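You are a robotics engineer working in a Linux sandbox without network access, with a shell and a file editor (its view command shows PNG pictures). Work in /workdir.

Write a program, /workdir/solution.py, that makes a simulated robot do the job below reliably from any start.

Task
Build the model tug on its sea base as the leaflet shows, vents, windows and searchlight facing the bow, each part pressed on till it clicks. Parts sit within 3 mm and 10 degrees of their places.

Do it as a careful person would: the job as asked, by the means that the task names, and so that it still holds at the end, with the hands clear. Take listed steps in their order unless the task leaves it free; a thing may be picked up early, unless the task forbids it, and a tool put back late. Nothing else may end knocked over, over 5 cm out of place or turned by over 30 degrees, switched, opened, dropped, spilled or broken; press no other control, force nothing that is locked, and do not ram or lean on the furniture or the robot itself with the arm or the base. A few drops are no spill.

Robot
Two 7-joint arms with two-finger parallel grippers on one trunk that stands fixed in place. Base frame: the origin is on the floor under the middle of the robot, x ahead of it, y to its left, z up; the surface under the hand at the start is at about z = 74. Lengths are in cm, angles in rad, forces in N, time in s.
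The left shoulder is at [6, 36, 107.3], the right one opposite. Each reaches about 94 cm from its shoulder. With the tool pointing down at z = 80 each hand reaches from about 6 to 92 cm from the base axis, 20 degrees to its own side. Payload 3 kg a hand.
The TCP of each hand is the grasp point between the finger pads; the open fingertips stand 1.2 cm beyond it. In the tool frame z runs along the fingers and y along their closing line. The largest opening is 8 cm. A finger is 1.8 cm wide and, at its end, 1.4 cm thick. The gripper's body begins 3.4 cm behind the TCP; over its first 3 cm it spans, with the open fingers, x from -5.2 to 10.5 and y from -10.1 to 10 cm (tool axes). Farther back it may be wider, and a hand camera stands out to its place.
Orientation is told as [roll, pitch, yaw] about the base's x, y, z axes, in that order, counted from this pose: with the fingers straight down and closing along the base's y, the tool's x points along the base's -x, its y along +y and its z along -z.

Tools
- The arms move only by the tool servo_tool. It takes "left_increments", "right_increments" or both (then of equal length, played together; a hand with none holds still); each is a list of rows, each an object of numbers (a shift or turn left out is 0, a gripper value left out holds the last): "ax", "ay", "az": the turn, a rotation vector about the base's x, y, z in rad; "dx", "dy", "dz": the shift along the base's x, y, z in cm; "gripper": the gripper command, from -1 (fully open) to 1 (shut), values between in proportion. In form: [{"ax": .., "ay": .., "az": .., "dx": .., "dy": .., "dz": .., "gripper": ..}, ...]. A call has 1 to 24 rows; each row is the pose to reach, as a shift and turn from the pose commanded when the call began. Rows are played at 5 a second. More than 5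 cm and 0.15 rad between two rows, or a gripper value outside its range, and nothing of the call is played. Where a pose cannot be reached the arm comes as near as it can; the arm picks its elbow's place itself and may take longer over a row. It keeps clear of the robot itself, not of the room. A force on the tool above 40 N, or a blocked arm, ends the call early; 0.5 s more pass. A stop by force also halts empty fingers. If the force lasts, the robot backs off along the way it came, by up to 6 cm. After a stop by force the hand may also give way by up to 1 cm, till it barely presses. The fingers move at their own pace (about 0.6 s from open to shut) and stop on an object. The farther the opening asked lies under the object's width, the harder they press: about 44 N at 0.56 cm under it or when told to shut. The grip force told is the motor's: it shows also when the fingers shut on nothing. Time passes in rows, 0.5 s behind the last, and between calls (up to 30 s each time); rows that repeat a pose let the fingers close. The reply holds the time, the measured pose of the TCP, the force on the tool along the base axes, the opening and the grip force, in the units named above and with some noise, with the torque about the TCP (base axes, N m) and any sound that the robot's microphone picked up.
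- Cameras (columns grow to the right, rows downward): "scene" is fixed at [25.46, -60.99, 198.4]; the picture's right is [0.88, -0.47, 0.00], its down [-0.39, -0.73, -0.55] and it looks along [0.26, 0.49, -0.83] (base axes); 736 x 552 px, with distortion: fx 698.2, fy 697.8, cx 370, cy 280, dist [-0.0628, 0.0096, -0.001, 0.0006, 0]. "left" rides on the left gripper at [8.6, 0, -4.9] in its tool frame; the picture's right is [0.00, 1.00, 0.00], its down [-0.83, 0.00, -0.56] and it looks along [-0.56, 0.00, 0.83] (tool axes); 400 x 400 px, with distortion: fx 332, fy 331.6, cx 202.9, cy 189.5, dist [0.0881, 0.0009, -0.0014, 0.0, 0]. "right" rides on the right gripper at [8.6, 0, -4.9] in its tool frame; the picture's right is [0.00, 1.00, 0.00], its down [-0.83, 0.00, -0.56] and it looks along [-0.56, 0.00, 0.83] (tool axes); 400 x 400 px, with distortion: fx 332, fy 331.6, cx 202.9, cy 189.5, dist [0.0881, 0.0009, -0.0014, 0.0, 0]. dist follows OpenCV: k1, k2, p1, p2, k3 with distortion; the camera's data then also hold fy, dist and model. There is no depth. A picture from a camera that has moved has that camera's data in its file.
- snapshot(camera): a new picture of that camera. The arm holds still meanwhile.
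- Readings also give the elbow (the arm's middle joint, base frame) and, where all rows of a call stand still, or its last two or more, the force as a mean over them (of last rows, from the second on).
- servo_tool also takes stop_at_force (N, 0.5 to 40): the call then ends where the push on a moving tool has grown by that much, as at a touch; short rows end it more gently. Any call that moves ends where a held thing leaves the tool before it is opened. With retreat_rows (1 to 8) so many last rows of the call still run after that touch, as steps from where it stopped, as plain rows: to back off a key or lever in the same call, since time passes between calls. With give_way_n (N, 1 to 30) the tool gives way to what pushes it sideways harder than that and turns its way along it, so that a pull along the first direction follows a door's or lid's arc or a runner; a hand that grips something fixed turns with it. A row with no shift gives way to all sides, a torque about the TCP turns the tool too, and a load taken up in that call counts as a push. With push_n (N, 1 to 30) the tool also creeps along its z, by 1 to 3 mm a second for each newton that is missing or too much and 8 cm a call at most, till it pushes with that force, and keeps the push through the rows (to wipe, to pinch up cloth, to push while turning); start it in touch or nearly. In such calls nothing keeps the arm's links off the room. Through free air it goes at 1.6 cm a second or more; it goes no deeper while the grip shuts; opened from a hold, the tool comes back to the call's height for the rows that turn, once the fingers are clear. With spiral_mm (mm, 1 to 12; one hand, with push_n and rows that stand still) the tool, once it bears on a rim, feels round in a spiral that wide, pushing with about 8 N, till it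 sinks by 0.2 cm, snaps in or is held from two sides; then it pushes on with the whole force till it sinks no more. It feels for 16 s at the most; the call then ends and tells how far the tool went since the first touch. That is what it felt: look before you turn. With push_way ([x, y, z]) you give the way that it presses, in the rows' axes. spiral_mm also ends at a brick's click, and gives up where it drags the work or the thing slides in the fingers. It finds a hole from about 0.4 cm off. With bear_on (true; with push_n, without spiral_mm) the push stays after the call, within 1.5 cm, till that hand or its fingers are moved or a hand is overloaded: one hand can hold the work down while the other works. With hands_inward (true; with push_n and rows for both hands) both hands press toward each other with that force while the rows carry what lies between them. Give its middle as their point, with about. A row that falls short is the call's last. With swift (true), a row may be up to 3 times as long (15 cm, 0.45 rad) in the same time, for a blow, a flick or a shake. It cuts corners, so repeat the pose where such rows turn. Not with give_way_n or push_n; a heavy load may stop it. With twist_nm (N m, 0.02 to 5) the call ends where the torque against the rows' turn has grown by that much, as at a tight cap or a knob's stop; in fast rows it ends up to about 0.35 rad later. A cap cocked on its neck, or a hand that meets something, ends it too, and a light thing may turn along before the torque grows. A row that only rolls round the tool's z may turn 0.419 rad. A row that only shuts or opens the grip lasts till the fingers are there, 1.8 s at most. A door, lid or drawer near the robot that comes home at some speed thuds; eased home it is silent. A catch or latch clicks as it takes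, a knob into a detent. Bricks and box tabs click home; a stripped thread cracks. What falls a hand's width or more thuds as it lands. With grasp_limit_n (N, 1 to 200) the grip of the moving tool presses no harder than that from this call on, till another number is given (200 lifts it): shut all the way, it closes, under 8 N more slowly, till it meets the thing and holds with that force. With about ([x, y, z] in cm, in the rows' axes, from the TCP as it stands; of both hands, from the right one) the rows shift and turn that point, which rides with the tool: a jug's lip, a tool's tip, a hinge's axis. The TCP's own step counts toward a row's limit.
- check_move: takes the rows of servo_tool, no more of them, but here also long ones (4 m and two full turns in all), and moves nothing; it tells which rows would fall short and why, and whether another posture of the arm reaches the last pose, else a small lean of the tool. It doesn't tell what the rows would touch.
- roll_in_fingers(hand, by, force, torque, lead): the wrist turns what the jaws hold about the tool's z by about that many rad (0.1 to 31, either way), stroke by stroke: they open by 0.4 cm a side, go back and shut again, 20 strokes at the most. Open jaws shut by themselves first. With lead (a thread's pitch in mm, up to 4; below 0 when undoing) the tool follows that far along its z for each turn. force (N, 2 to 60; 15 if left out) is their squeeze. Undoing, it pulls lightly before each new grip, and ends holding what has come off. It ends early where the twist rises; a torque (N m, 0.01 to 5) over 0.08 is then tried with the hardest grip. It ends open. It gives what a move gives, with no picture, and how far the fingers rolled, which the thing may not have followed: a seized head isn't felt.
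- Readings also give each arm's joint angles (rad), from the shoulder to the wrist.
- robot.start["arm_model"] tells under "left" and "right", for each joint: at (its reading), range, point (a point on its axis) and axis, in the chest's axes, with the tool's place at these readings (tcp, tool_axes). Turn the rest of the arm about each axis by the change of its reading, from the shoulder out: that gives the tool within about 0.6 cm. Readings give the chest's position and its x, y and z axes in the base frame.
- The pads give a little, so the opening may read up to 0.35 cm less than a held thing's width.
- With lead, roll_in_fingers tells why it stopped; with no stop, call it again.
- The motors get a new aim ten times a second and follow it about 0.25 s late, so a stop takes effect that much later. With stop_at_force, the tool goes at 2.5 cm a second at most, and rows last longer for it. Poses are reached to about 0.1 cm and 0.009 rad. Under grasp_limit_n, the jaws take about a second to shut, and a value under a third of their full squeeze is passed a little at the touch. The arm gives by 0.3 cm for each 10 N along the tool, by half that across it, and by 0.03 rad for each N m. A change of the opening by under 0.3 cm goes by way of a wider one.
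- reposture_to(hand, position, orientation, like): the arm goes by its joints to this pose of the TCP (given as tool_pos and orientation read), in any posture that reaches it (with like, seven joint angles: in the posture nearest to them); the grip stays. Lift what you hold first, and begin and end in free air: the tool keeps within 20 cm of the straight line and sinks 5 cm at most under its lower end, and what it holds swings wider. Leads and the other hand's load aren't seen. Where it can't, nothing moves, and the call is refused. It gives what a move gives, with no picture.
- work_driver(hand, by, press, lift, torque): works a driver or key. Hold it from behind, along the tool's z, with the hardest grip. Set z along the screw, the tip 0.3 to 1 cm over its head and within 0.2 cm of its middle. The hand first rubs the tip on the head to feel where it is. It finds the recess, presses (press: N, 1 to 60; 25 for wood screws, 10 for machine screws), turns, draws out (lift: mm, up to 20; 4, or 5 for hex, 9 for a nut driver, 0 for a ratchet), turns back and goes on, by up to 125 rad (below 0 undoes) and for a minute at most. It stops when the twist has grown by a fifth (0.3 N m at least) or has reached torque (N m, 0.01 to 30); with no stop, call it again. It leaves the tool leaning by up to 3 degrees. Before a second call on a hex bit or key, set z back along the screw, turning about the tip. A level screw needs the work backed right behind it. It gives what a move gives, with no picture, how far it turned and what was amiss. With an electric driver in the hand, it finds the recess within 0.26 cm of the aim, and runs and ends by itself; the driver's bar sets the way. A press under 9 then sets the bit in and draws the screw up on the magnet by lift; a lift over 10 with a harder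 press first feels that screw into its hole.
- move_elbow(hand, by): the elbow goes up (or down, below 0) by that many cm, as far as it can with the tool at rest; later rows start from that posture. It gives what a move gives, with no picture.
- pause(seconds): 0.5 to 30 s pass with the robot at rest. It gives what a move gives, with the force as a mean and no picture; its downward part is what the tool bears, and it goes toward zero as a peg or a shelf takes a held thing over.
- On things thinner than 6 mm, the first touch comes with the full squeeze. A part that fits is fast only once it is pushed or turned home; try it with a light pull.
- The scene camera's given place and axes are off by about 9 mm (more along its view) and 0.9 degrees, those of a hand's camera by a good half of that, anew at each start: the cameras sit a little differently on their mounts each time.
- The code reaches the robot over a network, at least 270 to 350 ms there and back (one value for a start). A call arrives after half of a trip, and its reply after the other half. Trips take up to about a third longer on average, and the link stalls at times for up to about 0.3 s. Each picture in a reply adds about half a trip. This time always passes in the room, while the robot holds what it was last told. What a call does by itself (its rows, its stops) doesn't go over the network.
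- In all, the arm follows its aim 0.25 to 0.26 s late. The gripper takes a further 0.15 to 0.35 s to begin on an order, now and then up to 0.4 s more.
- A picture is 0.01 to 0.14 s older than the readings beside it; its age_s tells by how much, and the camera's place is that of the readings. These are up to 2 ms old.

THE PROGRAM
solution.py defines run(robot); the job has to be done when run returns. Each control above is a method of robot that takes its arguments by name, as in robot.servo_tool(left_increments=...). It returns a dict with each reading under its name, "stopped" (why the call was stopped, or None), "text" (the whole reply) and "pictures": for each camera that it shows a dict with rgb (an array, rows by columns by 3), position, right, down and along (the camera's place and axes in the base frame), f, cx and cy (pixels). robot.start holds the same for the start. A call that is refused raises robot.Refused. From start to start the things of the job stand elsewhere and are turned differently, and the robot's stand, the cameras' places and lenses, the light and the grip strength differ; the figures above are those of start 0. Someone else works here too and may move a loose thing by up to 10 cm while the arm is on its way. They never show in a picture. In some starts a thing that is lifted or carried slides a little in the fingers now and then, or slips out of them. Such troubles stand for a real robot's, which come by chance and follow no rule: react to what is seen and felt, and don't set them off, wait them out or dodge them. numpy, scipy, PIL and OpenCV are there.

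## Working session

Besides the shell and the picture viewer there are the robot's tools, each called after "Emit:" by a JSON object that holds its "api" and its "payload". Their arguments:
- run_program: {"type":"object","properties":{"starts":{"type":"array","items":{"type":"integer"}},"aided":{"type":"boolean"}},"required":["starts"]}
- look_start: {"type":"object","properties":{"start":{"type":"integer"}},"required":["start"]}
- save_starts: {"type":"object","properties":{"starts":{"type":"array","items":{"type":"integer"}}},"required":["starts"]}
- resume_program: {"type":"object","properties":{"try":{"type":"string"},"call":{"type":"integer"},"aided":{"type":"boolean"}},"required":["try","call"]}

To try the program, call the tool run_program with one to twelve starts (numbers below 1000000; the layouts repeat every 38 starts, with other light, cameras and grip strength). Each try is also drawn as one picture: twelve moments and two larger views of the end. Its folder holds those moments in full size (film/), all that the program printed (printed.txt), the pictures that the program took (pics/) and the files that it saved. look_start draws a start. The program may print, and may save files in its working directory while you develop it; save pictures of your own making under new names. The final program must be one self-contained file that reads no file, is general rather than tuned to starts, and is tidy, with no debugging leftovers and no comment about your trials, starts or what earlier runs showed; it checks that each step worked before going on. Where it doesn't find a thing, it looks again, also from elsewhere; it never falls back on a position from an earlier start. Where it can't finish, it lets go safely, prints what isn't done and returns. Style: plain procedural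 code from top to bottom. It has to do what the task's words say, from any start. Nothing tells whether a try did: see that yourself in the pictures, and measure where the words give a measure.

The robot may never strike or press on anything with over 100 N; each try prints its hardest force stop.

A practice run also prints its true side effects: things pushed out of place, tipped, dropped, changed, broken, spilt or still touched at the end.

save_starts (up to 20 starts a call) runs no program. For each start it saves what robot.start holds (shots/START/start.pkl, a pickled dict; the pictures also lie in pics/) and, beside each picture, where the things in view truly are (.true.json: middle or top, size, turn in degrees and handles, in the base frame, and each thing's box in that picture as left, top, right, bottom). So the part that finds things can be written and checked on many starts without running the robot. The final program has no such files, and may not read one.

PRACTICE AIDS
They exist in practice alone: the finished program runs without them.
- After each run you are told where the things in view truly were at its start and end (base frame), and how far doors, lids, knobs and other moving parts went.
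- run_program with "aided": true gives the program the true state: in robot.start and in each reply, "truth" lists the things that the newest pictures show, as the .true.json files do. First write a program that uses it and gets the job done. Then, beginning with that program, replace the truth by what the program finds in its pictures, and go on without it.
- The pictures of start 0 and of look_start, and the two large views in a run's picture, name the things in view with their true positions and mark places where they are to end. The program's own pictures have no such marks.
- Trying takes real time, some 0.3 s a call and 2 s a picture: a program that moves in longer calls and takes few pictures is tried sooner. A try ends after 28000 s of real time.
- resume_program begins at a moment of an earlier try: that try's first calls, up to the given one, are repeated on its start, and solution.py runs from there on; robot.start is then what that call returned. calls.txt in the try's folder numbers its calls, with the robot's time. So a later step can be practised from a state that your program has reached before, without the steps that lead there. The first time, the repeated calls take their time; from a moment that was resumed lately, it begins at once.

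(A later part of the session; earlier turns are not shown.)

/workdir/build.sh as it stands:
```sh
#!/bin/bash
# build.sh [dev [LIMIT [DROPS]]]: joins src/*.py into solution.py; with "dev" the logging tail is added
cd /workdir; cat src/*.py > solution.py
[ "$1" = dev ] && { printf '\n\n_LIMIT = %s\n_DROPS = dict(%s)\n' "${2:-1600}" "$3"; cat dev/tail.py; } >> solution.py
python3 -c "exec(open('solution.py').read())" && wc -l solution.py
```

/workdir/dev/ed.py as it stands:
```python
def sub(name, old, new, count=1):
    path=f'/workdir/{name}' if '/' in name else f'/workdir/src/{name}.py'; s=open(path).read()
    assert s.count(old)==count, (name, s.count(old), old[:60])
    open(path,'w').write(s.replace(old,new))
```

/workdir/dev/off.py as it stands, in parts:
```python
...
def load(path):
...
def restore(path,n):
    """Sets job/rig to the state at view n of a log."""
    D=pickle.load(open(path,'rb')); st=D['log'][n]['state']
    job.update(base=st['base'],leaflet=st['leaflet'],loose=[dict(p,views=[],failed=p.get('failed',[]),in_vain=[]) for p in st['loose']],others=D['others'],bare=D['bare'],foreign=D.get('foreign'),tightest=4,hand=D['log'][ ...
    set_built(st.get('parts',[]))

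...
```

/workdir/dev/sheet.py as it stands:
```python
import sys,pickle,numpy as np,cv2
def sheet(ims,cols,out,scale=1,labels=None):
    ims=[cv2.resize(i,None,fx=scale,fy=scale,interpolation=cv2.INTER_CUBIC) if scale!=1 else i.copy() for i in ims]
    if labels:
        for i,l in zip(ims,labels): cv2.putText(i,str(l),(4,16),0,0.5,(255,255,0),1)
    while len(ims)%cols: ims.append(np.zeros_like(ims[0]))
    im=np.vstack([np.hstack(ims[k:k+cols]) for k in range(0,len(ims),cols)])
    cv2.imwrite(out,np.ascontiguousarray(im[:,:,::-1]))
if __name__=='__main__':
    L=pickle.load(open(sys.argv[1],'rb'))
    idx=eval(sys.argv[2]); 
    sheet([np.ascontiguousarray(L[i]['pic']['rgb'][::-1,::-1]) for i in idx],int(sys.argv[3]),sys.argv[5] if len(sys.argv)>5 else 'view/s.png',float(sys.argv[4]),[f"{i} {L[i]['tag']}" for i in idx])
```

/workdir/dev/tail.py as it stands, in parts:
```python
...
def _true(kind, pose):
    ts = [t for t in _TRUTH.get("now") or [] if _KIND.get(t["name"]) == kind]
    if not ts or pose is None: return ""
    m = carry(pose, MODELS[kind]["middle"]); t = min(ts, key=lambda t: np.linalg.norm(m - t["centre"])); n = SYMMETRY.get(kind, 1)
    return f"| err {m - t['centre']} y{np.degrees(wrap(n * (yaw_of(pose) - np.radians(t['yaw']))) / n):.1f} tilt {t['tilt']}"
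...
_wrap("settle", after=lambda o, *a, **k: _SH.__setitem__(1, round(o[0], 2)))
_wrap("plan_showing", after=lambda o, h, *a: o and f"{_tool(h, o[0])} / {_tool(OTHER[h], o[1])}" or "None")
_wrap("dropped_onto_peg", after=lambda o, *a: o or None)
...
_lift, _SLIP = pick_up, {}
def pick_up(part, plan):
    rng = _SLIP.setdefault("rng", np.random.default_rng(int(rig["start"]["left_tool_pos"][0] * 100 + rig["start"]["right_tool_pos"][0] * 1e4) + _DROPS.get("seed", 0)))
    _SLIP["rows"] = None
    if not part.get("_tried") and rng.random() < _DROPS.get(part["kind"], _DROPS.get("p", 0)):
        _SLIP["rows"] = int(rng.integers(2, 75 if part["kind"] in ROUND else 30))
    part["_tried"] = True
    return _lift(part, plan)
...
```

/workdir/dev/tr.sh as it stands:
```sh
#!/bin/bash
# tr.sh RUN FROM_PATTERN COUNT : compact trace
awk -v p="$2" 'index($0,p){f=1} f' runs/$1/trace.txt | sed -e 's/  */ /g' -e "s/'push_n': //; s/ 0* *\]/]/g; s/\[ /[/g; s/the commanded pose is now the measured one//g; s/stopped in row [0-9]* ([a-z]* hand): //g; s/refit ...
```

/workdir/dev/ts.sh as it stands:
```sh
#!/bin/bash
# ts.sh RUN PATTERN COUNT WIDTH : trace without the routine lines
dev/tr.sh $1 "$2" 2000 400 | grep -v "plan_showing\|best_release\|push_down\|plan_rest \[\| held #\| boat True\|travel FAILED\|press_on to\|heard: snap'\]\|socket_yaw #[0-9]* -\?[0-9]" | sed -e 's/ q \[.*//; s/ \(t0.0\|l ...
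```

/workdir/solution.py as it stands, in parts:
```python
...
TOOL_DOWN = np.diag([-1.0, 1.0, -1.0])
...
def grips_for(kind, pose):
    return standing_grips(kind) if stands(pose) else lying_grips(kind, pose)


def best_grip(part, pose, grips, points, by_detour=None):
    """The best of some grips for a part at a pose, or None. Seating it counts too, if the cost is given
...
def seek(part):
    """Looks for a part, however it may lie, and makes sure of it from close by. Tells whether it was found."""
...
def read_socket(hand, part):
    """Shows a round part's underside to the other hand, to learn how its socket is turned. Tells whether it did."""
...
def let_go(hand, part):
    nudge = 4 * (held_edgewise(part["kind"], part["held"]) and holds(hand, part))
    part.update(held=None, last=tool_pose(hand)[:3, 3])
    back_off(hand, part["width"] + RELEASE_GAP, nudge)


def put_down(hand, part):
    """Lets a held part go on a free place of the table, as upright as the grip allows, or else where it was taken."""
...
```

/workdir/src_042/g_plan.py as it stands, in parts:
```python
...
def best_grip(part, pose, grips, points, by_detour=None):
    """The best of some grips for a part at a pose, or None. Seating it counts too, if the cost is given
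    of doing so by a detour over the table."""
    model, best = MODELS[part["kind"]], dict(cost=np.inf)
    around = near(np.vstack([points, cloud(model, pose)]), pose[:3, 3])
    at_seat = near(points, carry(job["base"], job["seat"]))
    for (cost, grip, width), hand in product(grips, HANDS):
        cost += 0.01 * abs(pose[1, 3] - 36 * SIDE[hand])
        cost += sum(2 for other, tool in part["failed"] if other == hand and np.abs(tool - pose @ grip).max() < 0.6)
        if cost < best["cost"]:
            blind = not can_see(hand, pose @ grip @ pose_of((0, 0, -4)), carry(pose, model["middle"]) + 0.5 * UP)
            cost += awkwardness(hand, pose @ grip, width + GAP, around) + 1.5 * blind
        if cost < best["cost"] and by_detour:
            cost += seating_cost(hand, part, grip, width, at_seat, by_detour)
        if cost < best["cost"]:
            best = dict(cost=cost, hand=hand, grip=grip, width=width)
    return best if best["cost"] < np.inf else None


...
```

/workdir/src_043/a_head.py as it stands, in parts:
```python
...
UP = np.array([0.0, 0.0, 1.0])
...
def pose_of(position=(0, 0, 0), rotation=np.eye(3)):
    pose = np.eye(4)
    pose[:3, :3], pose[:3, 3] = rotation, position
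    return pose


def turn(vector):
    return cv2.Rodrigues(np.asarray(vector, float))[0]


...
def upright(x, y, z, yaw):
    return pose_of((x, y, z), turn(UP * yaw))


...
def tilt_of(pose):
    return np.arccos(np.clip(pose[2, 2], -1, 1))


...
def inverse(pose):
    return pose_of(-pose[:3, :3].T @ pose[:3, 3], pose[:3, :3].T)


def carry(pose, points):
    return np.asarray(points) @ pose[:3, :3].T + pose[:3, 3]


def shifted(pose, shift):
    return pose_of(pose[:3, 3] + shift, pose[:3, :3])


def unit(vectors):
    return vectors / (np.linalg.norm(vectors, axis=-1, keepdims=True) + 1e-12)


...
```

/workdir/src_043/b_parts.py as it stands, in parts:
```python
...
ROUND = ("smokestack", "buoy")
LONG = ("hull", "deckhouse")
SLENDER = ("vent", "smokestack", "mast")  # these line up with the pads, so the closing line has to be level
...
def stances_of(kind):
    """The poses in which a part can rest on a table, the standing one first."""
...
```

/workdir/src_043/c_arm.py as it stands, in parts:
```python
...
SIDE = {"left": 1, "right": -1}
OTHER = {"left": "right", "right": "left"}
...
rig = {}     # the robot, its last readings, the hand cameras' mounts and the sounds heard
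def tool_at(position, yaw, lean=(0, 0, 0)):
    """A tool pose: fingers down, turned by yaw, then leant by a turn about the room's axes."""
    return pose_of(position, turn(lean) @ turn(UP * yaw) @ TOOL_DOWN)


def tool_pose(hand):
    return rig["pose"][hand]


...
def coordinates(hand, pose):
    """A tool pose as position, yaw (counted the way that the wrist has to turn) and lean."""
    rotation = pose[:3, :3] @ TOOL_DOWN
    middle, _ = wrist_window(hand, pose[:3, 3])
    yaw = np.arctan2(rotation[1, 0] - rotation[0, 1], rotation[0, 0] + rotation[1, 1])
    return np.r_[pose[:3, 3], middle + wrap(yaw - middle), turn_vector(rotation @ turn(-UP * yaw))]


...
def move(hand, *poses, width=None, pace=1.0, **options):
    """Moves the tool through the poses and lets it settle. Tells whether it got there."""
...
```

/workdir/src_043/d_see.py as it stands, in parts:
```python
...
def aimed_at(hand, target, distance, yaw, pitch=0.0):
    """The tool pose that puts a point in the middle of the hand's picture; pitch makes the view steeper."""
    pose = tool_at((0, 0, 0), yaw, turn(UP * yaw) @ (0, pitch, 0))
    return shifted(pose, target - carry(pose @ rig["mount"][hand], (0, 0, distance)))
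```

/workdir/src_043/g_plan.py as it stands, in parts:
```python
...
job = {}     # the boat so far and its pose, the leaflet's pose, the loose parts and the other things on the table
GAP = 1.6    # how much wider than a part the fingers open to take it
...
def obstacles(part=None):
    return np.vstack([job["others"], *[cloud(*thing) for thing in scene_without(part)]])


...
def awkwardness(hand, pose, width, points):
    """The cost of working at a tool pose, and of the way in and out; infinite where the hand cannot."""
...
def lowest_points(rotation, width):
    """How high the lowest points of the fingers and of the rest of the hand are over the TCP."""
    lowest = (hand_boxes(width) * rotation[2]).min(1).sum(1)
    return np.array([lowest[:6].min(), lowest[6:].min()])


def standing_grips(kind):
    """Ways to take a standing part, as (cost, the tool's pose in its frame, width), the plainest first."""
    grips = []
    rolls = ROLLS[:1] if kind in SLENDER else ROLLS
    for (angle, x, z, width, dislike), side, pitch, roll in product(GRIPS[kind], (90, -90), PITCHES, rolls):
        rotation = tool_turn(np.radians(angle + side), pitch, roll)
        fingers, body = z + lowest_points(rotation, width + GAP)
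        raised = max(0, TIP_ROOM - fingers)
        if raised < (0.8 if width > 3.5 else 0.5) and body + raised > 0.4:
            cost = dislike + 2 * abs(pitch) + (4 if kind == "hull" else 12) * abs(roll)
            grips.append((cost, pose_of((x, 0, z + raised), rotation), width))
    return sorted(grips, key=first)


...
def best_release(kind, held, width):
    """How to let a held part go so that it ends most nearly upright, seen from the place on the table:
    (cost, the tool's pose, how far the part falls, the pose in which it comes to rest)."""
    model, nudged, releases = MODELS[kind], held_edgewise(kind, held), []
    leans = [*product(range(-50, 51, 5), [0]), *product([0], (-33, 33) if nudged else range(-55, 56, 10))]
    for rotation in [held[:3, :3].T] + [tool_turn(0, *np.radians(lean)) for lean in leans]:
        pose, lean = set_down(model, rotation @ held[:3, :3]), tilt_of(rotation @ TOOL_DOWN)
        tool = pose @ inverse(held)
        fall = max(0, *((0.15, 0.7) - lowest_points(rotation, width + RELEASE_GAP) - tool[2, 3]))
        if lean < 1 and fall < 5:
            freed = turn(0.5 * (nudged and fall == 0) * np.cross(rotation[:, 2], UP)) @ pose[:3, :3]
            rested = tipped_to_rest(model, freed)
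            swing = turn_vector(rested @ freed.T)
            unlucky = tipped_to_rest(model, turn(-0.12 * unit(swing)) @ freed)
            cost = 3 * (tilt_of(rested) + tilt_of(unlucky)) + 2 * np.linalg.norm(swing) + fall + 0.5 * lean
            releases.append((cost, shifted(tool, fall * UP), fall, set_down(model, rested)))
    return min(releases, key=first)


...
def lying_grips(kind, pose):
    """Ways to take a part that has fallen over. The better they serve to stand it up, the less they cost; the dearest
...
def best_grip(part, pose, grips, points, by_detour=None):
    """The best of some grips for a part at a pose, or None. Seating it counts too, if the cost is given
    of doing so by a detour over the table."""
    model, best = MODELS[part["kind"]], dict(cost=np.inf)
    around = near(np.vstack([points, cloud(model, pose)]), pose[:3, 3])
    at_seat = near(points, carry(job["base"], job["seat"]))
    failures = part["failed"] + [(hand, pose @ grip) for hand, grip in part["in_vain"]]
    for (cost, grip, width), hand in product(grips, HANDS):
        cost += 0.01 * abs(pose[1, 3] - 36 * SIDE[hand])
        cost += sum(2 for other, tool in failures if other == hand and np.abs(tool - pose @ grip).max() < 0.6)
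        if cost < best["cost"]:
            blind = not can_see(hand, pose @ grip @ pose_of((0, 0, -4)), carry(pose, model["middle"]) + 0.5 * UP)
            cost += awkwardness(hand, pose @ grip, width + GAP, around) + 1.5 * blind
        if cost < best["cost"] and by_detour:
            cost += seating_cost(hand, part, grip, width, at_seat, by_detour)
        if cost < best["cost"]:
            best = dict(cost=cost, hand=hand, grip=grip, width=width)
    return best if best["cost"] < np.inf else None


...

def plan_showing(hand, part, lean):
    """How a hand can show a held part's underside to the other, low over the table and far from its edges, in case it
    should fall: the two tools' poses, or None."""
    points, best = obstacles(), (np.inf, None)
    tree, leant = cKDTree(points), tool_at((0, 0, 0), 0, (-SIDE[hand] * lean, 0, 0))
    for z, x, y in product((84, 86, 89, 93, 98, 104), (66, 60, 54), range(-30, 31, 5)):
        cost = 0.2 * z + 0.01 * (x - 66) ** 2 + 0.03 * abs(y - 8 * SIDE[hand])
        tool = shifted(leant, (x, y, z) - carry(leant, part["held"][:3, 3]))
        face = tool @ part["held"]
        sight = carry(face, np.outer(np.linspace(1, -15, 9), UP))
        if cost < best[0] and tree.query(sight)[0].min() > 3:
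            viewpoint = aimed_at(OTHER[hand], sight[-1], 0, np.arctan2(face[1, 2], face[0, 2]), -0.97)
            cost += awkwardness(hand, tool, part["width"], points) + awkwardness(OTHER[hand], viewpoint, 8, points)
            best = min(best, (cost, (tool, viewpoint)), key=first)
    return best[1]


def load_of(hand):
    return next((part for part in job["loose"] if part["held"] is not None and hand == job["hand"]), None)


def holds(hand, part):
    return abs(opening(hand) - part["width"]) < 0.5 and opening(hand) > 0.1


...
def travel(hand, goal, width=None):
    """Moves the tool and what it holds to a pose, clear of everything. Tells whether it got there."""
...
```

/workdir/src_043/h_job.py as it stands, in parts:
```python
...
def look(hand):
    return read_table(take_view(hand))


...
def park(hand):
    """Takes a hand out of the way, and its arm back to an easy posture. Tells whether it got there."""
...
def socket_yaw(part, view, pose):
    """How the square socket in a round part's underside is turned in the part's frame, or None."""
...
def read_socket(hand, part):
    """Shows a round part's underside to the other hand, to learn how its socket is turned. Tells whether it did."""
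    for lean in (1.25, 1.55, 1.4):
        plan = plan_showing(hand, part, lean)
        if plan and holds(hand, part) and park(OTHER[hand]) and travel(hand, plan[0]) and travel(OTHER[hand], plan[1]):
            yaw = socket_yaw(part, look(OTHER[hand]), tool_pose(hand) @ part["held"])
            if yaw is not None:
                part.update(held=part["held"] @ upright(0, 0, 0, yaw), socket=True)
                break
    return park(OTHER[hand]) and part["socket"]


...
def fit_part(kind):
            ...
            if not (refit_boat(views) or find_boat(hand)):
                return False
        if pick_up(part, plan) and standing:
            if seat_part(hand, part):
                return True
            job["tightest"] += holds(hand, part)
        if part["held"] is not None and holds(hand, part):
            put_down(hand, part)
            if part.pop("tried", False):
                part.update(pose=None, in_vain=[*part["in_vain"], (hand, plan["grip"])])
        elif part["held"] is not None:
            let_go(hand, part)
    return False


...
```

```bash
cd /workdir && cat > dev/t57.py <<'E'
exec(open('/workdir/dev/off.py').read())
for kind in sys.argv[1:]:
    for st in stances_of(kind)[1:]:
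        out=[]
        for c,g,w in lying_grips(kind,st)[:7]:
            t=st@g; r=best_release(kind,inverse(g),w); lp=lowest_points(t[:3,:3],w+GAP)+t[2,3]
            rel=r[1]@inverse(g)
            out.append(f"c{c:.1f} pitch{np.degrees(np.arcsin(t[2,0])):.0f} body{lp[1]:.1f} -> pitch{np.degrees(np.arcsin(r[1][2,0])):.0f} t{np.degrees(tilt_of(rel)):.0f} fall{r[2]:.1f} lands{np.degrees(tilt_of(r[3])):.0f}")
        print(kind,round(np.degrees(tilt_of(st))),st[2,:3]); print('   '+'\n   '.join(out[:5]))
E
OPENBLAS_NUM_THREADS=1 python3 dev/t57.py vent roof
```

```text
vent 91 [ 0.367  0.93  -0.012]
   c0.8 pitch-38 body-2.1 -> pitch53 t0 fall0.0 lands0
   c0.8 pitch-50 body-4.2 -> pitch41 t0 fall0.0 lands0
   c1.1 pitch50 body0.4 -> pitch-30 t11 fall0.0 lands0
   c3.1 pitch38 body1.9 -> pitch-45 t8 fall2.2 lands0
   c6.0 pitch-24 body0.5 -> pitch50 t17 fall0.0 lands0
vent 91 [ 0.808 -0.589 -0.013]
   c0.8 pitch-50 body-4.2 -> pitch41 t0 fall0.0 lands0
   c0.8 pitch-38 body-2.1 -> pitch53 t0 fall0.0 lands0
   c1.1 pitch50 body0.4 -> pitch-30 t11 fall0.0 lands0
   c3.2 pitch38 body1.9 -> pitch-45 t8 fall2.2 lands0
   c6.0 pitch-24 body0.5 -> pitch50 t17 fall0.0 lands0
vent 90 [-1.     0.001 -0.   ]
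   c0.8 pitch-50 body-4.2 -> pitch40 t0 fall0.0 lands0
   c0.8 pitch-38 body-2.1 -> pitch52 t0 fall0.0 lands0
   c1.1 pitch50 body0.4 -> pitch-30 t10 fall0.0 lands0
   c3.1 pitch38 body1.9 -> pitch-45 t7 fall2.2 lands0
   c5.9 pitch-24 body0.5 -> pitch50 t16 fall0.0 lands0
vent 91 [ 0.809  0.588 -0.013]
   c0.8 pitch-38 body-2.1 -> pitch53 t0 fall0.0 lands0
   c0.8 pitch-50 body-4.2 -> pitch41 t0 fall0.0 lands0
   c1.1 pitch50 body0.4 -> pitch-30 t11 fall0.0 lands0
   c3.2 pitch38 body1.9 -> pitch-45 t8 fall2.2 lands0
   c6.0 pitch-24 body0.5 -> pitch50 t17 fall0.0 lands0
vent 91 [ 0.367 -0.93  -0.012]
   c0.8 pitch-50 body-4.2 -> pitch41 t0 fall0.0 lands0
   c0.8 pitch-38 body-2.1 -> pitch53 t0 fall0.0 lands0
   c1.1 pitch50 body0.4 -> pitch-30 t11 fall0.0 lands0
   c3.1 pitch38 body1.9 -> pitch-45 t8 fall2.2 lands0
   c6.0 pitch-24 body0.5 -> pitch50 t17 fall0.0 lands0
vent 90 [ 1.    -0.    -0.007]
   c0.8 pitch-50 body-4.2 -> pitch40 t0 fall0.0 lands0
   c0.8 pitch-38 body-2.1 -> pitch52 t0 fall0.0 lands0
   c1.1 pitch50 body0.4 -> pitch-30 t10 fall0.0 lands0
   c3.1 pitch38 body1.9 -> pitch-45 t7 fall2.2 lands0
   c6.0 pitch-24 body0.5 -> pitch50 t16 fall0.0 lands0
roof 149 [ 0.513 -0.001 -0.858]
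   c2.6 pitch-50 body-4.2 -> pitch50 t49 fall0.0 lands0
   c2.9 pitch-38 body-2.1 -> pitch50 t61 fall0.0 lands0
   c4.6 pitch50 body0.4 -> pitch-35 t64 fall1.6 lands0
   c5.7 pitch-24 body0.6 -> pitch45 t80 fall0.0 lands90
   c6.3 pitch38 body1.9 -> pitch-30 t81 fall0.7 lands90
roof 144 [ 0.    -0.592 -0.806]
   c2.4 pitch-50 body-4.1 -> pitch50 t44 fall0.0 lands0
   c2.7 pitch-38 body-1.9 -> pitch50 t56 fall0.0 lands0
   c3.6 pitch50 body0.5 -> pitch-30 t64 fall0.6 lands0
   c5.5 pitch38 body2.0 -> pitch-40 t66 fall2.5 lands0
   c5.5 pitch-12 body3.1 -> pitch50 t82 fall0.0 lands90
roof 144 [ 0.     0.592 -0.806]
   c2.4 pitch-50 body-4.1 -> pitch50 t44 fall0.0 lands0
   c2.7 pitch-38 body-1.9 -> pitch50 t56 fall0.0 lands0
   c3.6 pitch50 body0.5 -> pitch-30 t64 fall0.6 lands0
   c5.5 pitch38 body2.0 -> pitch-40 t66 fall2.5 lands0
   c5.5 pitch-12 body3.1 -> pitch50 t82 fall0.0 lands90
roof 90 [-1.    -0.    -0.002]
   c1.4 pitch50 body0.9 -> pitch-20 t20 fall0.0 lands0
   c1.4 pitch-50 body-3.7 -> pitch20 t20 fall0.0 lands0
   c1.4 pitch-38 body-1.5 -> pitch30 t22 fall0.1 lands0
   c1.5 pitch-24 body1.1 -> pitch40 t26 fall0.0 lands0
   c1.6 pitch38 body2.4 -> pitch-20 t32 fall0.0 lands0
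roof 90 [0.    1.    0.001]
   c1.3 pitch50 body1.0 -> pitch-20 t20 fall0.0 lands0
   c1.3 pitch-50 body-3.6 -> pitch20 t20 fall0.0 lands0
   c1.4 pitch-38 body-1.5 -> pitch30 t22 fall0.1 lands0
   c1.5 pitch-24 body1.2 -> pitch40 t26 fall0.0 lands0
   c1.6 pitch38 body2.5 -> pitch-20 t32 fall0.0 lands0
roof 90 [-0. -1.  0.]
   c1.3 pitch-50 body-3.6 -> pitch20 t20 fall0.0 lands0
   c1.3 pitch50 body1.0 -> pitch-20 t20 fall0.0 lands0
   c1.4 pitch-38 body-1.5 -> pitch30 t22 fall0.1 lands0
   c1.5 pitch-24 body1.2 -> pitch40 t26 fall0.0 lands0
   c1.6 pitch38 body2.5 -> pitch-20 t32 fall0.0 lands0
roof 90 [1. 0. 0.]
   c1.4 pitch-50 body-3.7 -> pitch20 t20 fall0.0 lands0
   c1.4 pitch50 body0.9 -> pitch-20 t20 fall0.0 lands0
   c1.4 pitch-38 body-1.5 -> pitch30 t22 fall0.1 lands0
   c1.5 pitch-24 body1.1 -> pitch40 t26 fall0.0 lands0
   c1.6 pitch38 body2.4 -> pitch-20 t32 fall0.0 lands0
```

```bash
cd /workdir && for s in 55 56; do n=$(grep -n "above 40\|blocked" runs/043_start$s/trace.txt | head -1 | cut -d: -f1); echo "#### $s $n"; sed -n "$((n-7)),$((n+6))p" runs/043_start$s/trace.txt | sed -e 's/\([0-9]\.[0-9]\)[0-9]/\1/g; s/  */ /g' | cut -c1-200; done
```

```text
#### 55 
#### 56 sed: invalid option -- '7'
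Usage: sed [OPTION]... {script-only-if-no-other-script} [input-file]...

  -n, --quiet, --silent
                 suppress automatic printing of pattern space
      --debug
                 annotate program execution
  -e script, --expression=script
                 add the script to the commands to be executed
  -f script-file, --file=script-file
                 add the contents of script-file to the commands to be executed
  --follow-symlinks
                 follow symlinks when processing in place
  -i[SUFFIX], --in-place[=SUFFIX]
                 edit files in place (makes backup if SUFFIX supplied)
  -l N, --line-length=N
                 specify the desired line-wrap length for the 'l' command
  --posix
                 disable all GNU extensions.
  -E, -r, --regexp-extended
                 use extended regular expressions in the script
                 (for portability use POSIX -E).
  -s, --separate
                 consider files as separate rather than as a single,
                 continuous long stream.
      --sandbox
                 operate in sandbox mode (disable e/r/w commands).
  -u, --unbuffered
                 load minimal amounts of data from the input files and flush
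                 the output buffers more often
  -z, --null-data
                 separate lines by NUL characters
      --help     display this help and exit
      --version  output version information and exit

If no -e, --expression, -f, or --file option is given, then the first
non-option argument is taken as the sed script to interpret.  All
remaining arguments are names of input files; if no input files are
specified, then the standard input is read.

GNU sed home page: <https://www.gnu.org/software/sed/>.
General help using GNU software: <https://www.gnu.org/gethelp/>.
sed: invalid option -- '7'
Usage: sed [OPTION]... {script-only-if-no-other-script} [input-file]...

  -n, --quiet, --silent
                 suppress automatic printing of pattern space
      --debug
                 annotate program execution
  -e script, --expression=script
                 add the script to the commands to be executed
  -f script-file, --file=script-file
                 add the contents of script-file to the commands to be executed
  --follow-symlinks
                 follow symlinks when processing in place
  -i[SUFFIX], --in-place[=SUFFIX]
                 edit files in place (makes backup if SUFFIX supplied)
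  -l N, --line-length=N
                 specify the desired line-wrap length for the 'l' command
  --posix
                 disable all GNU extensions.
  -E, -r, --regexp-extended
                 use extended regular expressions in the script
                 (for portability use POSIX -E).
  -s, --separate
                 consider files as separate rather than as a single,
                 continuous long stream.
      --sandbox
                 operate in sandbox mode (disable e/r/w commands).
  -u, --unbuffered
                 load minimal amounts of data from the input files and flush
                 the output buffers more often
  -z, --null-data
                 separate lines by NUL characters
      --help     display this help and exit
      --version  output version information and exit

If no -e, --expression, -f, or --file option is given, then the first
non-option argument is taken as the sed script to interpret.  All
remaining arguments are names of input files; if no input files are
specified, then the standard input is read.

GNU sed home page: <https://www.gnu.org/software/sed/>.
General help using GNU software: <https://www.gnu.org/gethelp/>.
```

```bash
cd /workdir && dev/ts.sh 043_start49 "== buoy" 34 170 | grep -v search; echo; dev/ts.sh 043_start54 "== roof" 20 170 | grep -v search
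```

```text
910 fit_part =========== buoy
910 grasp [56.5 24.9 74.] y-117.9 left cost 4.0 w2.3 [56.5 24.9 75.6] y47 l[-31. 29.]
925 recheck True #83 share 0.9 cert 0.6 [56.5 25.0 74.] y-117.9 | err [-0.0 0.1 -0.0] y-44.9 tilt 0
938 > servo l {} [56.6, 24.9, 89.4] F [-0.3, -0.8, 0.3] w 3.1 ['heard: thud']
940 DEV SLIP buoy [56.6 24.9 89.4] y47 l[-31. 28.] on base [-22.1 -5.5 15.4] w 0.0
940 move short left [56.5 24.9 89.4] y47 l[-31. 29.] at [56.6 24.9 89.4] y47 l[-31. 28.]
944 seek buoy
975 seek [58.7 26.5 75.4] y114.3 t106.2 | err [0.0 0.1 -0.] y-10.7 tilt 106
975 DEV ASKEW
975 grasp [58.7 26.5 75.4] y114.3 t106.2 left cost 7.9 w2.8 [59.9 26.8 75.7] y-191 l[-7. -37.]
989 recheck True #91 share 0.2 cert 0.4 [58.7 26.5 75.4] y114.7 t106.2 | err [0.0 0.1 -0.] y-10.3 tilt 106
1016 grasp False w8.0
1016 grasp [58.7 26.5 75.4] y114.7 t106.2 left cost 3.4 w2.2 [59.5 26.9 75.6] y-150 l[-12. 21.]
1025 recheck True #92 share 0.1 cert 0.3 [58.7 26.4 75.4] y114.7 t106.2 | err [-0.0 0.5 -0.] y14.7 tilt 106
1034 put_down buoy
1058 seek buoy
1089 seek [46.2 23.0 74.] y83.9 | err [0.0 0.0 -0.0] y5.9 tilt 0
1089 grasp [46.2 23.0 74.] y83.9 left cost 4.0 w2.3 [46.2 23.0 75.6] y-171 l[7. -41.]
1116 recheck True #99 share 0.8 cert 0.5 [46.2 23.0 74.] y83.9 | err [0.0 0.0 -0.0] y5.9 tilt 0
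1137 move short left [58.7 16.0 89.4] y0 l[-72. 0.] at [56.0 17.4 89.4] y-36 l[-55. -9.]
1138 move short left [58.7 16.1 89.4] y0 l[-89. 0.] at [56.1 17.2 89.3] y-34 l[-57. -9.]
1139 move short left [58.7 16.0 89.3] y-0 l[-80. 0.] at [56.1 17.0 89.3] y-31 l[-58. -10.]
1139 put_down buoy
1145 move short left [48.2 23.7 89.3] y-75 l[41. 11.] at [54.9 17.7 89.1] y-37 l[-45. -8.]
1171 grasp [46.2 23.0 74.] y83.9 left cost 4.0 w2.3 [46.2 23.0 75.6] y-51 l[33. 26.]
1183 recheck True #102 share 0.9 cert 0.5 [46.4 23.1 74.] y83.9 | err [0.0 0. -0.0] y5.9 tilt 0
1245 press_on True
1248 fit_part True

914 fit_part =========== roof
914 grasp [56.7 33.9 74.] y104.2 left cost 4.3 w3.9 [56.7 33.9 75.4] y-76
922 recheck True #89 share 0.6 cert 0.7 [56.8 33.8 74.] y104.4 | err [0.1 0.0 0.0] y0.4 tilt 0
933 put_down roof
940 > servo l {} [48.5, -0.3, 82.3] F [-0.2, -0.3, -0.3] w 0.0 the held thing left the tool;  ['the held thing left the tool; ']
940 move short left [48.5 -0.2 82.2] y-180 at [48.5 -0.3 82.3] y-180
946 seek roof
998 seek [48.9 0.7 74.] y3.5 | err [0.0 0.0 0.0] y0.5 tilt 0
998 grasp [48.9 0.7 74.] y3.5 right cost 0.4 w3.9 [48.9 0.7 75.4] y183
1019 recheck True #97 share 0.6 cert 0.7 [48.9 0.7 74.] y3.5 | err [0.0 0.0 0.0] y0.5 tilt 0
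1044 > servo r {'stop_at_force': 3} [66.6, 2.6, 86.1] F [-0.6, -0.3, 0.5] w 3.9 changed by as much as was asked; the commanded pose now lies on the row's line, as far alo
1044 move short right [66.5 2.6 85.8] y96 at [66.6 2.6 86.1] y96
1050 > servo r {'stop_at_force': 3} [66.5, 2.5, 86.1] F [0.7, 0.5, 1.2] w 3.9 changed by as much as was asked; the commanded pose now lies on the row's line, as far along
1050 move short right [66.5 2.5 85.8] y96 at [66.5 2.5 86.1] y96
1056 > servo r {'stop_at_force': 3} [66.5, 2.8, 86.1] F [0.4, -0.7, 0.3] w 3.9 changed by as much as was asked; the commanded pose now lies on the row's line, as far alon
1056 move short right [66.5 2.8 85.8] y96 at [66.5 2.8 86.1] y96
1064 > servo r {'stop_at_force': 3} [66.6, 2.7, 86.1] F [-0.1, -0.3, 0.5] w 3.9 changed by as much as was asked; the commanded pose now lies on the row's line, as far alo
1064 move short right [66.6 2.7 85.8] y96 at [66.6 2.7 86.1] y96
```

```bash
cd /workdir && for s in 55 56; do echo "#### $s"; python3 - <<E
import re
L=open('runs/043_start$s/trace.txt').read().split('\n')
for i,l in enumerate(L):
    if '> servo' in l and 'stop_at_force' not in l and ('force on the tool' in l or 'limit' in l.split('w ')[-1]):
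        for m in L[i-7:i+6]: print(re.sub(r' +',' ',re.sub(r'(\d\.\d)\d',r'\1',m))[:230])
E
done; grep "short" runs/043_start49/trace.txt | tail -4 | sed 's/.* q //'; dev/ts.sh 043_start54 "== roof" 30 170 | grep -v search | tail -9
```

```text
#### 55
 96 236 push_down -> 10 z79.3 [51.9 9.4] F[-0.8, 1.3, 9.5] open 0
 97 243 > servo l {'push_n': 14, 'spiral_mm': 3} [51.7, 9.4, 79.3] F [0.2, -1.0, 1.2] w 5.6 stopped in row 6 (left hand): it sank and bears again, or is held from two sides; the commanded pose is now the measured one ['the left to
100 250 push_down -> 10 z80.1 [52.2 9.3] F[-0.7, 0.9, 8.3] open 0
101 255 > servo l {'push_n': 14, 'spiral_mm': 3} [51.8, 9.4, 79.2] F [1.2, -1.7, -3.9] w 5.6 stopped in row 6 (left hand): it sank and bears again, or is held from two sides; the commanded pose is now the measured one ['the left t
101 255 press_on -> True
102 257 > servo l {} [51.8, 9.4, 79.3] F [-0.2, -0.4, -0.1] w 6.8 ['heard: pop']
103 259 fit_part -> True
108 269 > servo l {'push_n': 10} [52.7, 9.6, 80.6] F [-0.6, 0.2, 0.4] w 1.4 stopped in row 3 (left hand): the force on the tool passed its limit at 40 N (the readings are from after the stop); the commanded pose is now the measure
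108 269 push_down -> 10 z80.6 [52.7 9.6 ] F[-0.6, 0.2, 0.4] open 0
109 271 touch -> hull 0.0 open 0
109 271 fit_part =========== deckhouse
113 280 refit_boat -> True #[35] share 0.6 [52.4 8.1 74. ] y18.9 t0.0 | err [ 0.1 -0.0 0.0] y-0.1 tilt 0
113 280 grasp [76.5 34.5 74. ] y-84.6 t0.0 left cost 0.1 w3.5 [76.5 34.5 75.6 ] y-85 l[-0. -0.]
#### 56
[-0.81  1.05  0.98  1.83 -2.82 -0.57  2.07]
[-0.81  1.07  0.98  1.83 -2.8  -0.57  2.07]
[-0.82  1.1   0.98  1.83 -2.77 -0.57  2.07]
[-0.68  0.84  0.83  1.88 -2.74 -0.57  2.09]
1076 fit_part True
1088 touch roof 0.1 open 0
1088 fit_part =========== mast
1088 grasp [58.8 -14.4 74.] y-159.8 right cost 1.7 w0.5 [58.8 -14.4 81.9] y110
1095 recheck True #100 share 0.6 cert 0.5 [58.8 -14.4 74.] y-159.2 | err [0.0 0.1 0.0] y0.8 tilt 0
1122 press_on True
1126 fit_part True
1126 fit_part =========== winch
1126 grasp [48.6 11.8 74.] y64.4 left cost 0.3 w2.5 [48.6 11.8 75.6] y-116
```

```bash
cd /workdir && n=$(grep -n "passed its limit" runs/043_start56/trace.txt | head -1 | cut -d: -f1); echo $n; sed -n "$((n-9)),$((n+7))p" runs/043_start56/trace.txt | sed -e 's/\([0-9]\.[0-9]\)[0-9]/\1/g; s/  */ /g' | cut -c1-170; grep -c "passed its limit" runs/0[34]*/trace.txt | grep -v ":0"; echo; dev/ts.sh 043_start60 "== buoy" 20 170
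```

```text
213
461 1150 plan_showing -> [66.4 11.5 89.0] y-0 l[-89. 0.] / [63.7 4.2 93.6] y68 l[ 52. -21.]
461 1150 plan_showing -> [66.4 11.5 86.2] y0 l[-80. 0.] / [63.7 4.4 88.5] y68 l[ 51. -21.]
463 1154 seek buoy
470 1169 search -> buoy 0.4[80. 9. 75.]t90 0.4[80. 9. 75.]t90 0.2[80. 9. 75.]t97
477 1188 search -> buoy 0.5[80. 9. 75.]t90 0.5[80. 9. 75.]t90 0.4[80. 9. 75.]t90
477 1188 seek -> [79.6 9.0 75.1] y94.2 t89.8 | err [-0.0 -0.0 0. ] y0.2 tilt 90
477 1188 DEV ASKEW
477 1188 grasp [79.6 9.0 75.1] y94.2 t89.8 left cost 18.0 w2.5 [79.8 8.7 75.7] y-136 l[ 35. -36.]
481 1200 recheck -> True #108 share 0.2 cert 0.5 [79.5 9.0 75.1] y94.2 t89.8 | err [-0.0 -0.0 0. ] y0.2 tilt 90
482 1204 > servo l {'stop_at_force': 6} [79.3, 8.1, 76.3] F [0.0, 0.4, 0.5] w 4.2 stopped in row 6 (left hand): the force on the tool passed its limit at 40 N (the readin
482 1204 move -> short left [79.4 8.2 76.2] y-136 l[ 35. -36.] at [79.3 8.1 76.3] y-136 l[ 34. -36.] q [ 0.4 1.1 0.0 1.1 -1.1 0.9 -1.0]
486 1216 grasp -> False w8.0
486 1216 grasp [79.5 9.0 75.1] y94.2 t89.8 left cost 12.0 w2.2 [80.2 9.0 75.6] y4 l[ 1. -12.]
489 1224 recheck -> True #109 share 0.1 cert 0.5 [79.6 9.0 75.1] y94.0 t89.8 | err [-0.0 -0.0 0. ] y0.0 tilt 90
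493 1233 put_down buoy
493 1233 best_release -> cost 11.2 lean 5 fall 0.0 lands 106
493 1233 plan_rest -> [67.6 6.8 74. ] y30.0 t0.0
runs/037_start18/trace.txt:2
runs/038_start3/trace.txt:3
runs/040_start6/trace.txt:2
runs/043_start55/trace.txt:1
runs/043_start56/trace.txt:1

1419 fit_part =========== buoy
1419 grasp [66.7 14.2 74.] y-158.2 left cost 4.1 w2.3 [66.7 14.2 75.6] y-53 l[-18. -13.]
1442 recheck True #129 share 0.9 cert 0.6 [66.7 14.1 74.] y-158.2 | err [-0. 0.0 -0.0] y-24.2 tilt 0
1459 > servo l {} [61.2, 16.1, 88.4] F [0.8, -0.3, 0.0] w 0.0 the held thing left the tool;  ['heard: thud', 'the held thing left the tool; ']
1459 move short left [60.7 16.3 88.5] y-0 l[-72. 0.] at [61.2 16.1 88.4] y-5 l[-66. -1.]
1463 seek buoy
1478 search buoy 0.0[56. -16. 76.]t1
1551 search buoy 0.0[62. 53. 74.]t0 0.0[62. 52. 74.]t0 0.0[62. 52. 74.]t0
1619 search buoy 0.0[48. 39. 74.]t0 0.0[47. 41. 74.]t0 0.0[47. 40. 74.]t0
1666 search buoy 0.0[57. -16. 76.]t0
1720 search buoy 0.0[48. 40. 74.]t0 0.0[48. 40. 74.]t0 0.0[48. 40. 74.]t9
1720 seek None 
1720 fit_part False
```

View /workdir/runs/043_start60/film.png

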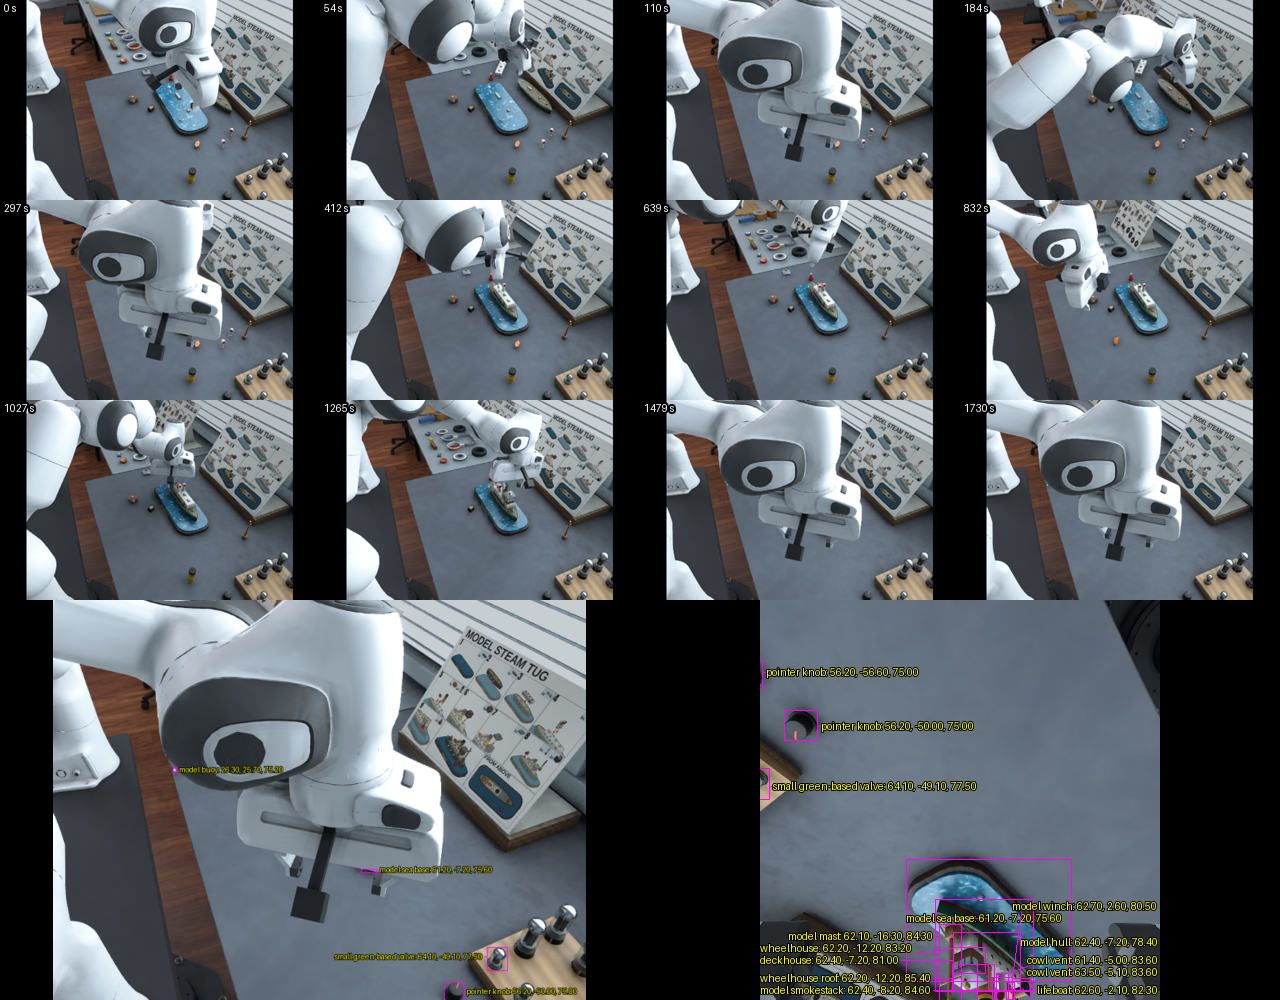

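```bash
cd /workdir && python3 - <<'E'
exec(open('/workdir/dev/ed.py').read())
s=open('src/g_plan.py').read()
a=s.index('def plan_showing'); b=s.index('def load_of')
s=s[:a]+'''def plan_showing(hand, part, lean):
    """How a hand can show a held part's underside to the other, low over the table and far from its edges, since it
    would roll far after a high fall: the tool's poses with the part upright and leant, and the other's; or None."""
    points, held, best = obstacles(), part["held"], (np.inf, None)
    tree = cKDTree(points)
    for z, yaw, x, y in product((79.5, 81, 83, 86, 89, 93, 98, 104), (0, 0.4, -0.4, 0.8, -0.8), range(47, 76, 4),
                                range(-32, 33, 4)):
        cost = 0.6 * z + abs(yaw) + 0.006 * (x - 63) ** 2 + 0.03 * abs(y - 8 * SIDE[hand])
        if cost < best[0]:
            leant = tool_at((0, 0, 0), yaw, turn(UP * yaw) @ (-SIDE[hand] * lean, 0, 0))
            leant = shifted(leant, (x, y, z) - carry(leant, held[:3, 3]))
            face = leant @ held
            erect = pose_of(leant[:3, 3], turn(tilt_of(face) * unit(np.cross(face[:3, 2], UP))) @ leant[:3, :3])
            viewpoint = aimed_at(OTHER[hand], face[:3, 3], 15, np.arctan2(face[1, 2], face[0, 2]), -1.1)
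            sight = np.linspace((erect @ held)[:3, 3], (viewpoint @ rig["mount"][OTHER[hand]])[:3, 3], 10)
            cost += 0 if tree.query(sight)[0].min() > 3 else np.inf
            for side, tool, width in ((hand, leant, 3), (hand, erect, 3), (OTHER[hand], viewpoint, 8)):
                cost += awkwardness(side, tool, width, points) if cost < best[0] else 0
            best = min(best, (cost, (erect, leant, viewpoint)), key=first)
    return best[1]


'''+s[b:]
open('src/g_plan.py','w').write(s)
sub('h_job','''    for lean in (1.25, 1.55, 1.4):
        plan = plan_showing(hand, part, lean)
        if plan and holds(hand, part) and park(OTHER[hand]) and travel(hand, plan[0]) and travel(OTHER[hand], plan[1]):
            yaw = socket_yaw(part, look(OTHER[hand]), tool_pose(hand) @ part["held"])
            if yaw is not None:
                part.update(held=part["held"] @ upright(0, 0, 0, yaw), socket=True)
                break
    return park(OTHER[hand]) and part["socket"]
''','''    for lean in (0.9, 1.25, 1.5):
        plan = holds(hand, part) and not part["socket"] and plan_showing(hand, part, lean)
        if plan and park(OTHER[hand]) and travel(hand, plan[0]):
            if move(hand, plan[1], pace=0.7) and travel(OTHER[hand], plan[2]):
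                yaw = socket_yaw(part, look(OTHER[hand]), tool_pose(hand) @ part["held"])
                if yaw is not None:
                    part.update(held=part["held"] @ upright(0, 0, 0, yaw), socket=True)
            if park(OTHER[hand]):
                move(hand, plan[0], pace=0.7)
    return part["socket"]
''')
sub('g_plan','''        if raised < (0.8 if width > 3.5 else 0.5) and''','''        if raised < (0.8 if kind in LONG else 0.5) and''')
sub('g_plan','''            cost = 3 * (tilt_of(rested) + tilt_of(unlucky)) + 2 * np.linalg.norm(swing) + fall + 0.5 * lean
''','''            cost = (3 * (tilt_of(rested) + max(tilt_of(rested), tilt_of(unlucky))) + 2 * np.linalg.norm(swing)
                    + fall * (2 if kind in SLENDER else 1) + 0.5 * lean)
''')
sub('g_plan','''    failures = part["failed"] + [(hand, pose @ grip) for hand, grip in part["in_vain"]]
''','')
sub('g_plan','''        cost += sum(2 for other, tool in failures if other == hand and np.abs(tool - pose @ grip).max() < 0.6)
''','''        cost += sum(2 for other, tool in part["failed"] if other == hand and np.abs(tool - pose @ grip).max() < 0.6)
        cost += sum(1 + (other == hand) for other, tried in part["in_vain"] if tried[2, :3] @ grip[2, :3] > 0.995)
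''')
sub('h_job','''            if part.pop("tried", False):
''','''            if part.pop("tried", False) or not standing:
''')
E
awk 'length>120' src/*.py
cat > dev/t58.py <<'E'
exec(open('/workdir/dev/off.py').read())
for p in sorted(glob.glob('runs/043_*/log.pkl'))[int(sys.argv[1])::2]:
    log,_=load(p)
    for kind in ROUND:
        n=next((k for k,v in enumerate(log) if v['tag'].startswith('pick_up') and any(q['kind']==kind and q['held'] is not None for q in v['state']['loose'])),None)
        if n is None: continue
        restore(p,n); part=next(q for q in job['loose'] if q['held'] is not None); h=log[n]['hand']; t=time.time()
        o=plan_showing(h,part,0.9); f=o[1]@part['held']; c=(o[2]@rig['mount'][OTHER[h]])[:3,3]
        print(p[14:16],kind[:5],h[0],'from',log[n]['tool'][:2,3].round(),'face',f[:3,3],'yaw',np.degrees(coordinates(h,o[1])[3]).round(),'tilt',np.degrees(tilt_of(f)).round(),'oblique',np.degrees(np.arccos(unit(f[:3,3]-c)@f[:3,2])).round(),'viewer',o[2][:3,3].round(),[round(float(awkwardness(s,q,w,obstacles())),1) for s,q,w in zip((h,h,OTHER[h]),o,(3,3,8))],round(time.time()-t,1))
E
export OPENBLAS_NUM_THREADS=1; (python3 dev/t58.py 0 > /tmp/a.txt & python3 dev/t58.py 1 > /tmp/b.txt; wait); cat /tmp/a.txt /tmp/b.txt
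```

```text
49 smoke r from [ 79. -13.] face [ 51.  -20.   79.5] yaw -0.0 tilt 52.0 oblique 31.0 viewer [ 51. -13.  83.] [0.0, 0.0, 0.1] 0.4
49 buoy l from [57. 25.] face [47. -4. 81.] yaw -23.0 tilt 62.0 oblique 20.0 viewer [ 50. -10.  85.] [0.0, 0.1, 0.0] 1.5
51 smoke r from [ 54. -14.] face [ 63.  -16.   79.5] yaw -23.0 tilt 52.0 oblique 31.0 viewer [ 66. -10.  83.] [0.0, 0.0, 0.3] 0.3
51 buoy l from [87. 32.] face [71. 12. 81.] yaw 23.0 tilt 55.0 oblique 28.0 viewer [71.  5. 85.] [0.1, 0.0, 0.0] 0.7
53 smoke r from [ 56. -16.] face [ 51.  -12.   79.5] yaw 0.0 tilt 52.0 oblique 31.0 viewer [51. -5. 83.] [0.0, 0.0, 0.2] 0.3
53 buoy l from [76. 33.] face [55.  8. 81.] yaw 23.0 tilt 55.0 oblique 28.0 viewer [55.  1. 85.] [0.0, 0.1, 0.0] 0.7
55 smoke r from [ 80. -16.] face [ 63.  -12.   79.5] yaw -23.0 tilt 52.0 oblique 31.0 viewer [66. -6. 83.] [0.0, 0.0, 0.2] 0.3
55 buoy l from [62. 26.] face [67.  -4.  79.5] yaw -23.0 tilt 55.0 oblique 28.0 viewer [62. -8. 83.] [0.1, 0.5, 0.1] 0.6
57 smoke r from [ 81. -24.] face [ 67.  -16.   79.5] yaw -23.0 tilt 52.0 oblique 31.0 viewer [ 70. -10.  83.] [0.0, 0.0, 0.3] 0.4
57 buoy l from [79. 22.] face [ 67.  -12.   79.5] yaw -23.0 tilt 55.0 oblique 28.0 viewer [ 62. -16.  83.] [0.0, 0.5, 0.1] 0.5
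59 smoke r from [ 75. -16.] face [ 55.  -12.   79.5] yaw 0.0 tilt 52.0 oblique 31.0 viewer [55. -5. 83.] [0.0, 0.0, 0.4] 0.2
59 buoy l from [81. 37.] face [55.  16.  79.5] yaw 0.0 tilt 55.0 oblique 28.0 viewer [52. 10. 83.] [0.0, 0.5, 0.2] 0.5
50 smoke r from [ 60. -21.] face [63. -8. 81.] yaw -23.0 tilt 52.0 oblique 31.0 viewer [66. -2. 84.] [0.0, 0.0, 0.0] 0.4
50 buoy l from [70. 34.] face [75.   8.  79.5] yaw 0.0 tilt 55.0 oblique 28.0 viewer [72.  2. 83.] [0.0, 0.5, 0.2] 0.6
52 smoke r from [ 57. -22.] face [ 55.  -28.   79.5] yaw 0.0 tilt 52.0 oblique 31.0 viewer [ 55. -21.  83.] [0.0, 0.0, 0.0] 0.4
54 smoke r from [ 44. -13.] face [ 55.  -16.   79.5] yaw 0.0 tilt 52.0 oblique 31.0 viewer [55. -9. 83.] [0.0, 0.0, 0.2] 0.2
54 buoy l from [68. 34.] face [55. 16. 81.] yaw -0.0 tilt 55.0 oblique 28.0 viewer [52. 10. 84.] [0.0, 0.0, 0.0] 0.6
56 smoke l from [67.  9.] face [67.  12.  79.5] yaw 0.0 tilt 52.0 oblique 31.0 viewer [67.  5. 84.] [0.0, 0.0, 0.0] 0.1
56 buoy l from [72. 30.] face [67. 12. 81.] yaw -0.0 tilt 55.0 oblique 28.0 viewer [64.  6. 85.] [0.0, 0.0, 0.0] 0.4
58 smoke r from [ 62. -30.] face [55.  20.  79.5] yaw -23.0 tilt 52.0 oblique 31.0 viewer [58. 26. 83.] [0.0, 0.3, 0.2] 0.8
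58 buoy l from [59. 14.] face [63. 16. 81.] yaw -46.0 tilt 55.0 oblique 28.0 viewer [57. 14. 84.] [0.0, 0.0, 0.0] 1.1
60 smoke r from [ 49. -40.] face [75.  -8.  79.5] yaw 0.0 tilt 52.0 oblique 31.0 viewer [75. -1. 83.] [0.0, 0.3, 0.2] 0.3
60 buoy l from [67. 14.] face [59.  8. 81.] yaw -23.0 tilt 55.0 oblique 28.0 viewer [54.  4. 84.] [0.0, 0.0, 0.0] 0.8
```

```bash
cd /workdir && sed -i 's|f"{_tool(h, o\[0\])} / {_tool(OTHER\[h\], o\[1\])}"|f"{_tool(h, o[1])} / {_tool(OTHER[h], o[2])}"|' dev/tail.py && cat > dev/show.py <<'E'

def build():
    for kind in ROUND * 2:
        part = next(p for p in job["loose"] if p["kind"] == kind); job["tightest"] = 4; part["socket"] = False
        if part["pose"] is None and not seek(part): continue
        rng = _SLIP.setdefault("r2", np.random.default_rng(int(rig["start"]["left_tool_pos"][0] * 100)))
        grips = [(rng.random() * 3 + 0.3 * c, g, w) for c, g, w in grips_for(kind, part["pose"])]
        for _ in range(3):
            if part["pose"] is None and not seek(part): break
            plan = best_grip(part, part["pose"], sorted(grips, key=first), obstacles(part))
            if pick_up(part, plan):
                h = plan["hand"]; ok = read_socket(h, part); v = look(h)
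                print(kind[:5], ok, _true(kind, v["tool"] @ part["held"]), "grip tilt", round(np.degrees(tilt_of(plan["grip"][:3, :3] @ TOOL_DOWN))))
                put_down(h, part); break
            elif part["held"] is not None: let_go(plan["hand"], part)
    raise TimeoutError
E
./build.sh dev 800 '' && cat dev/show.py >> solution.py
```

```text
2003 solution.py
```

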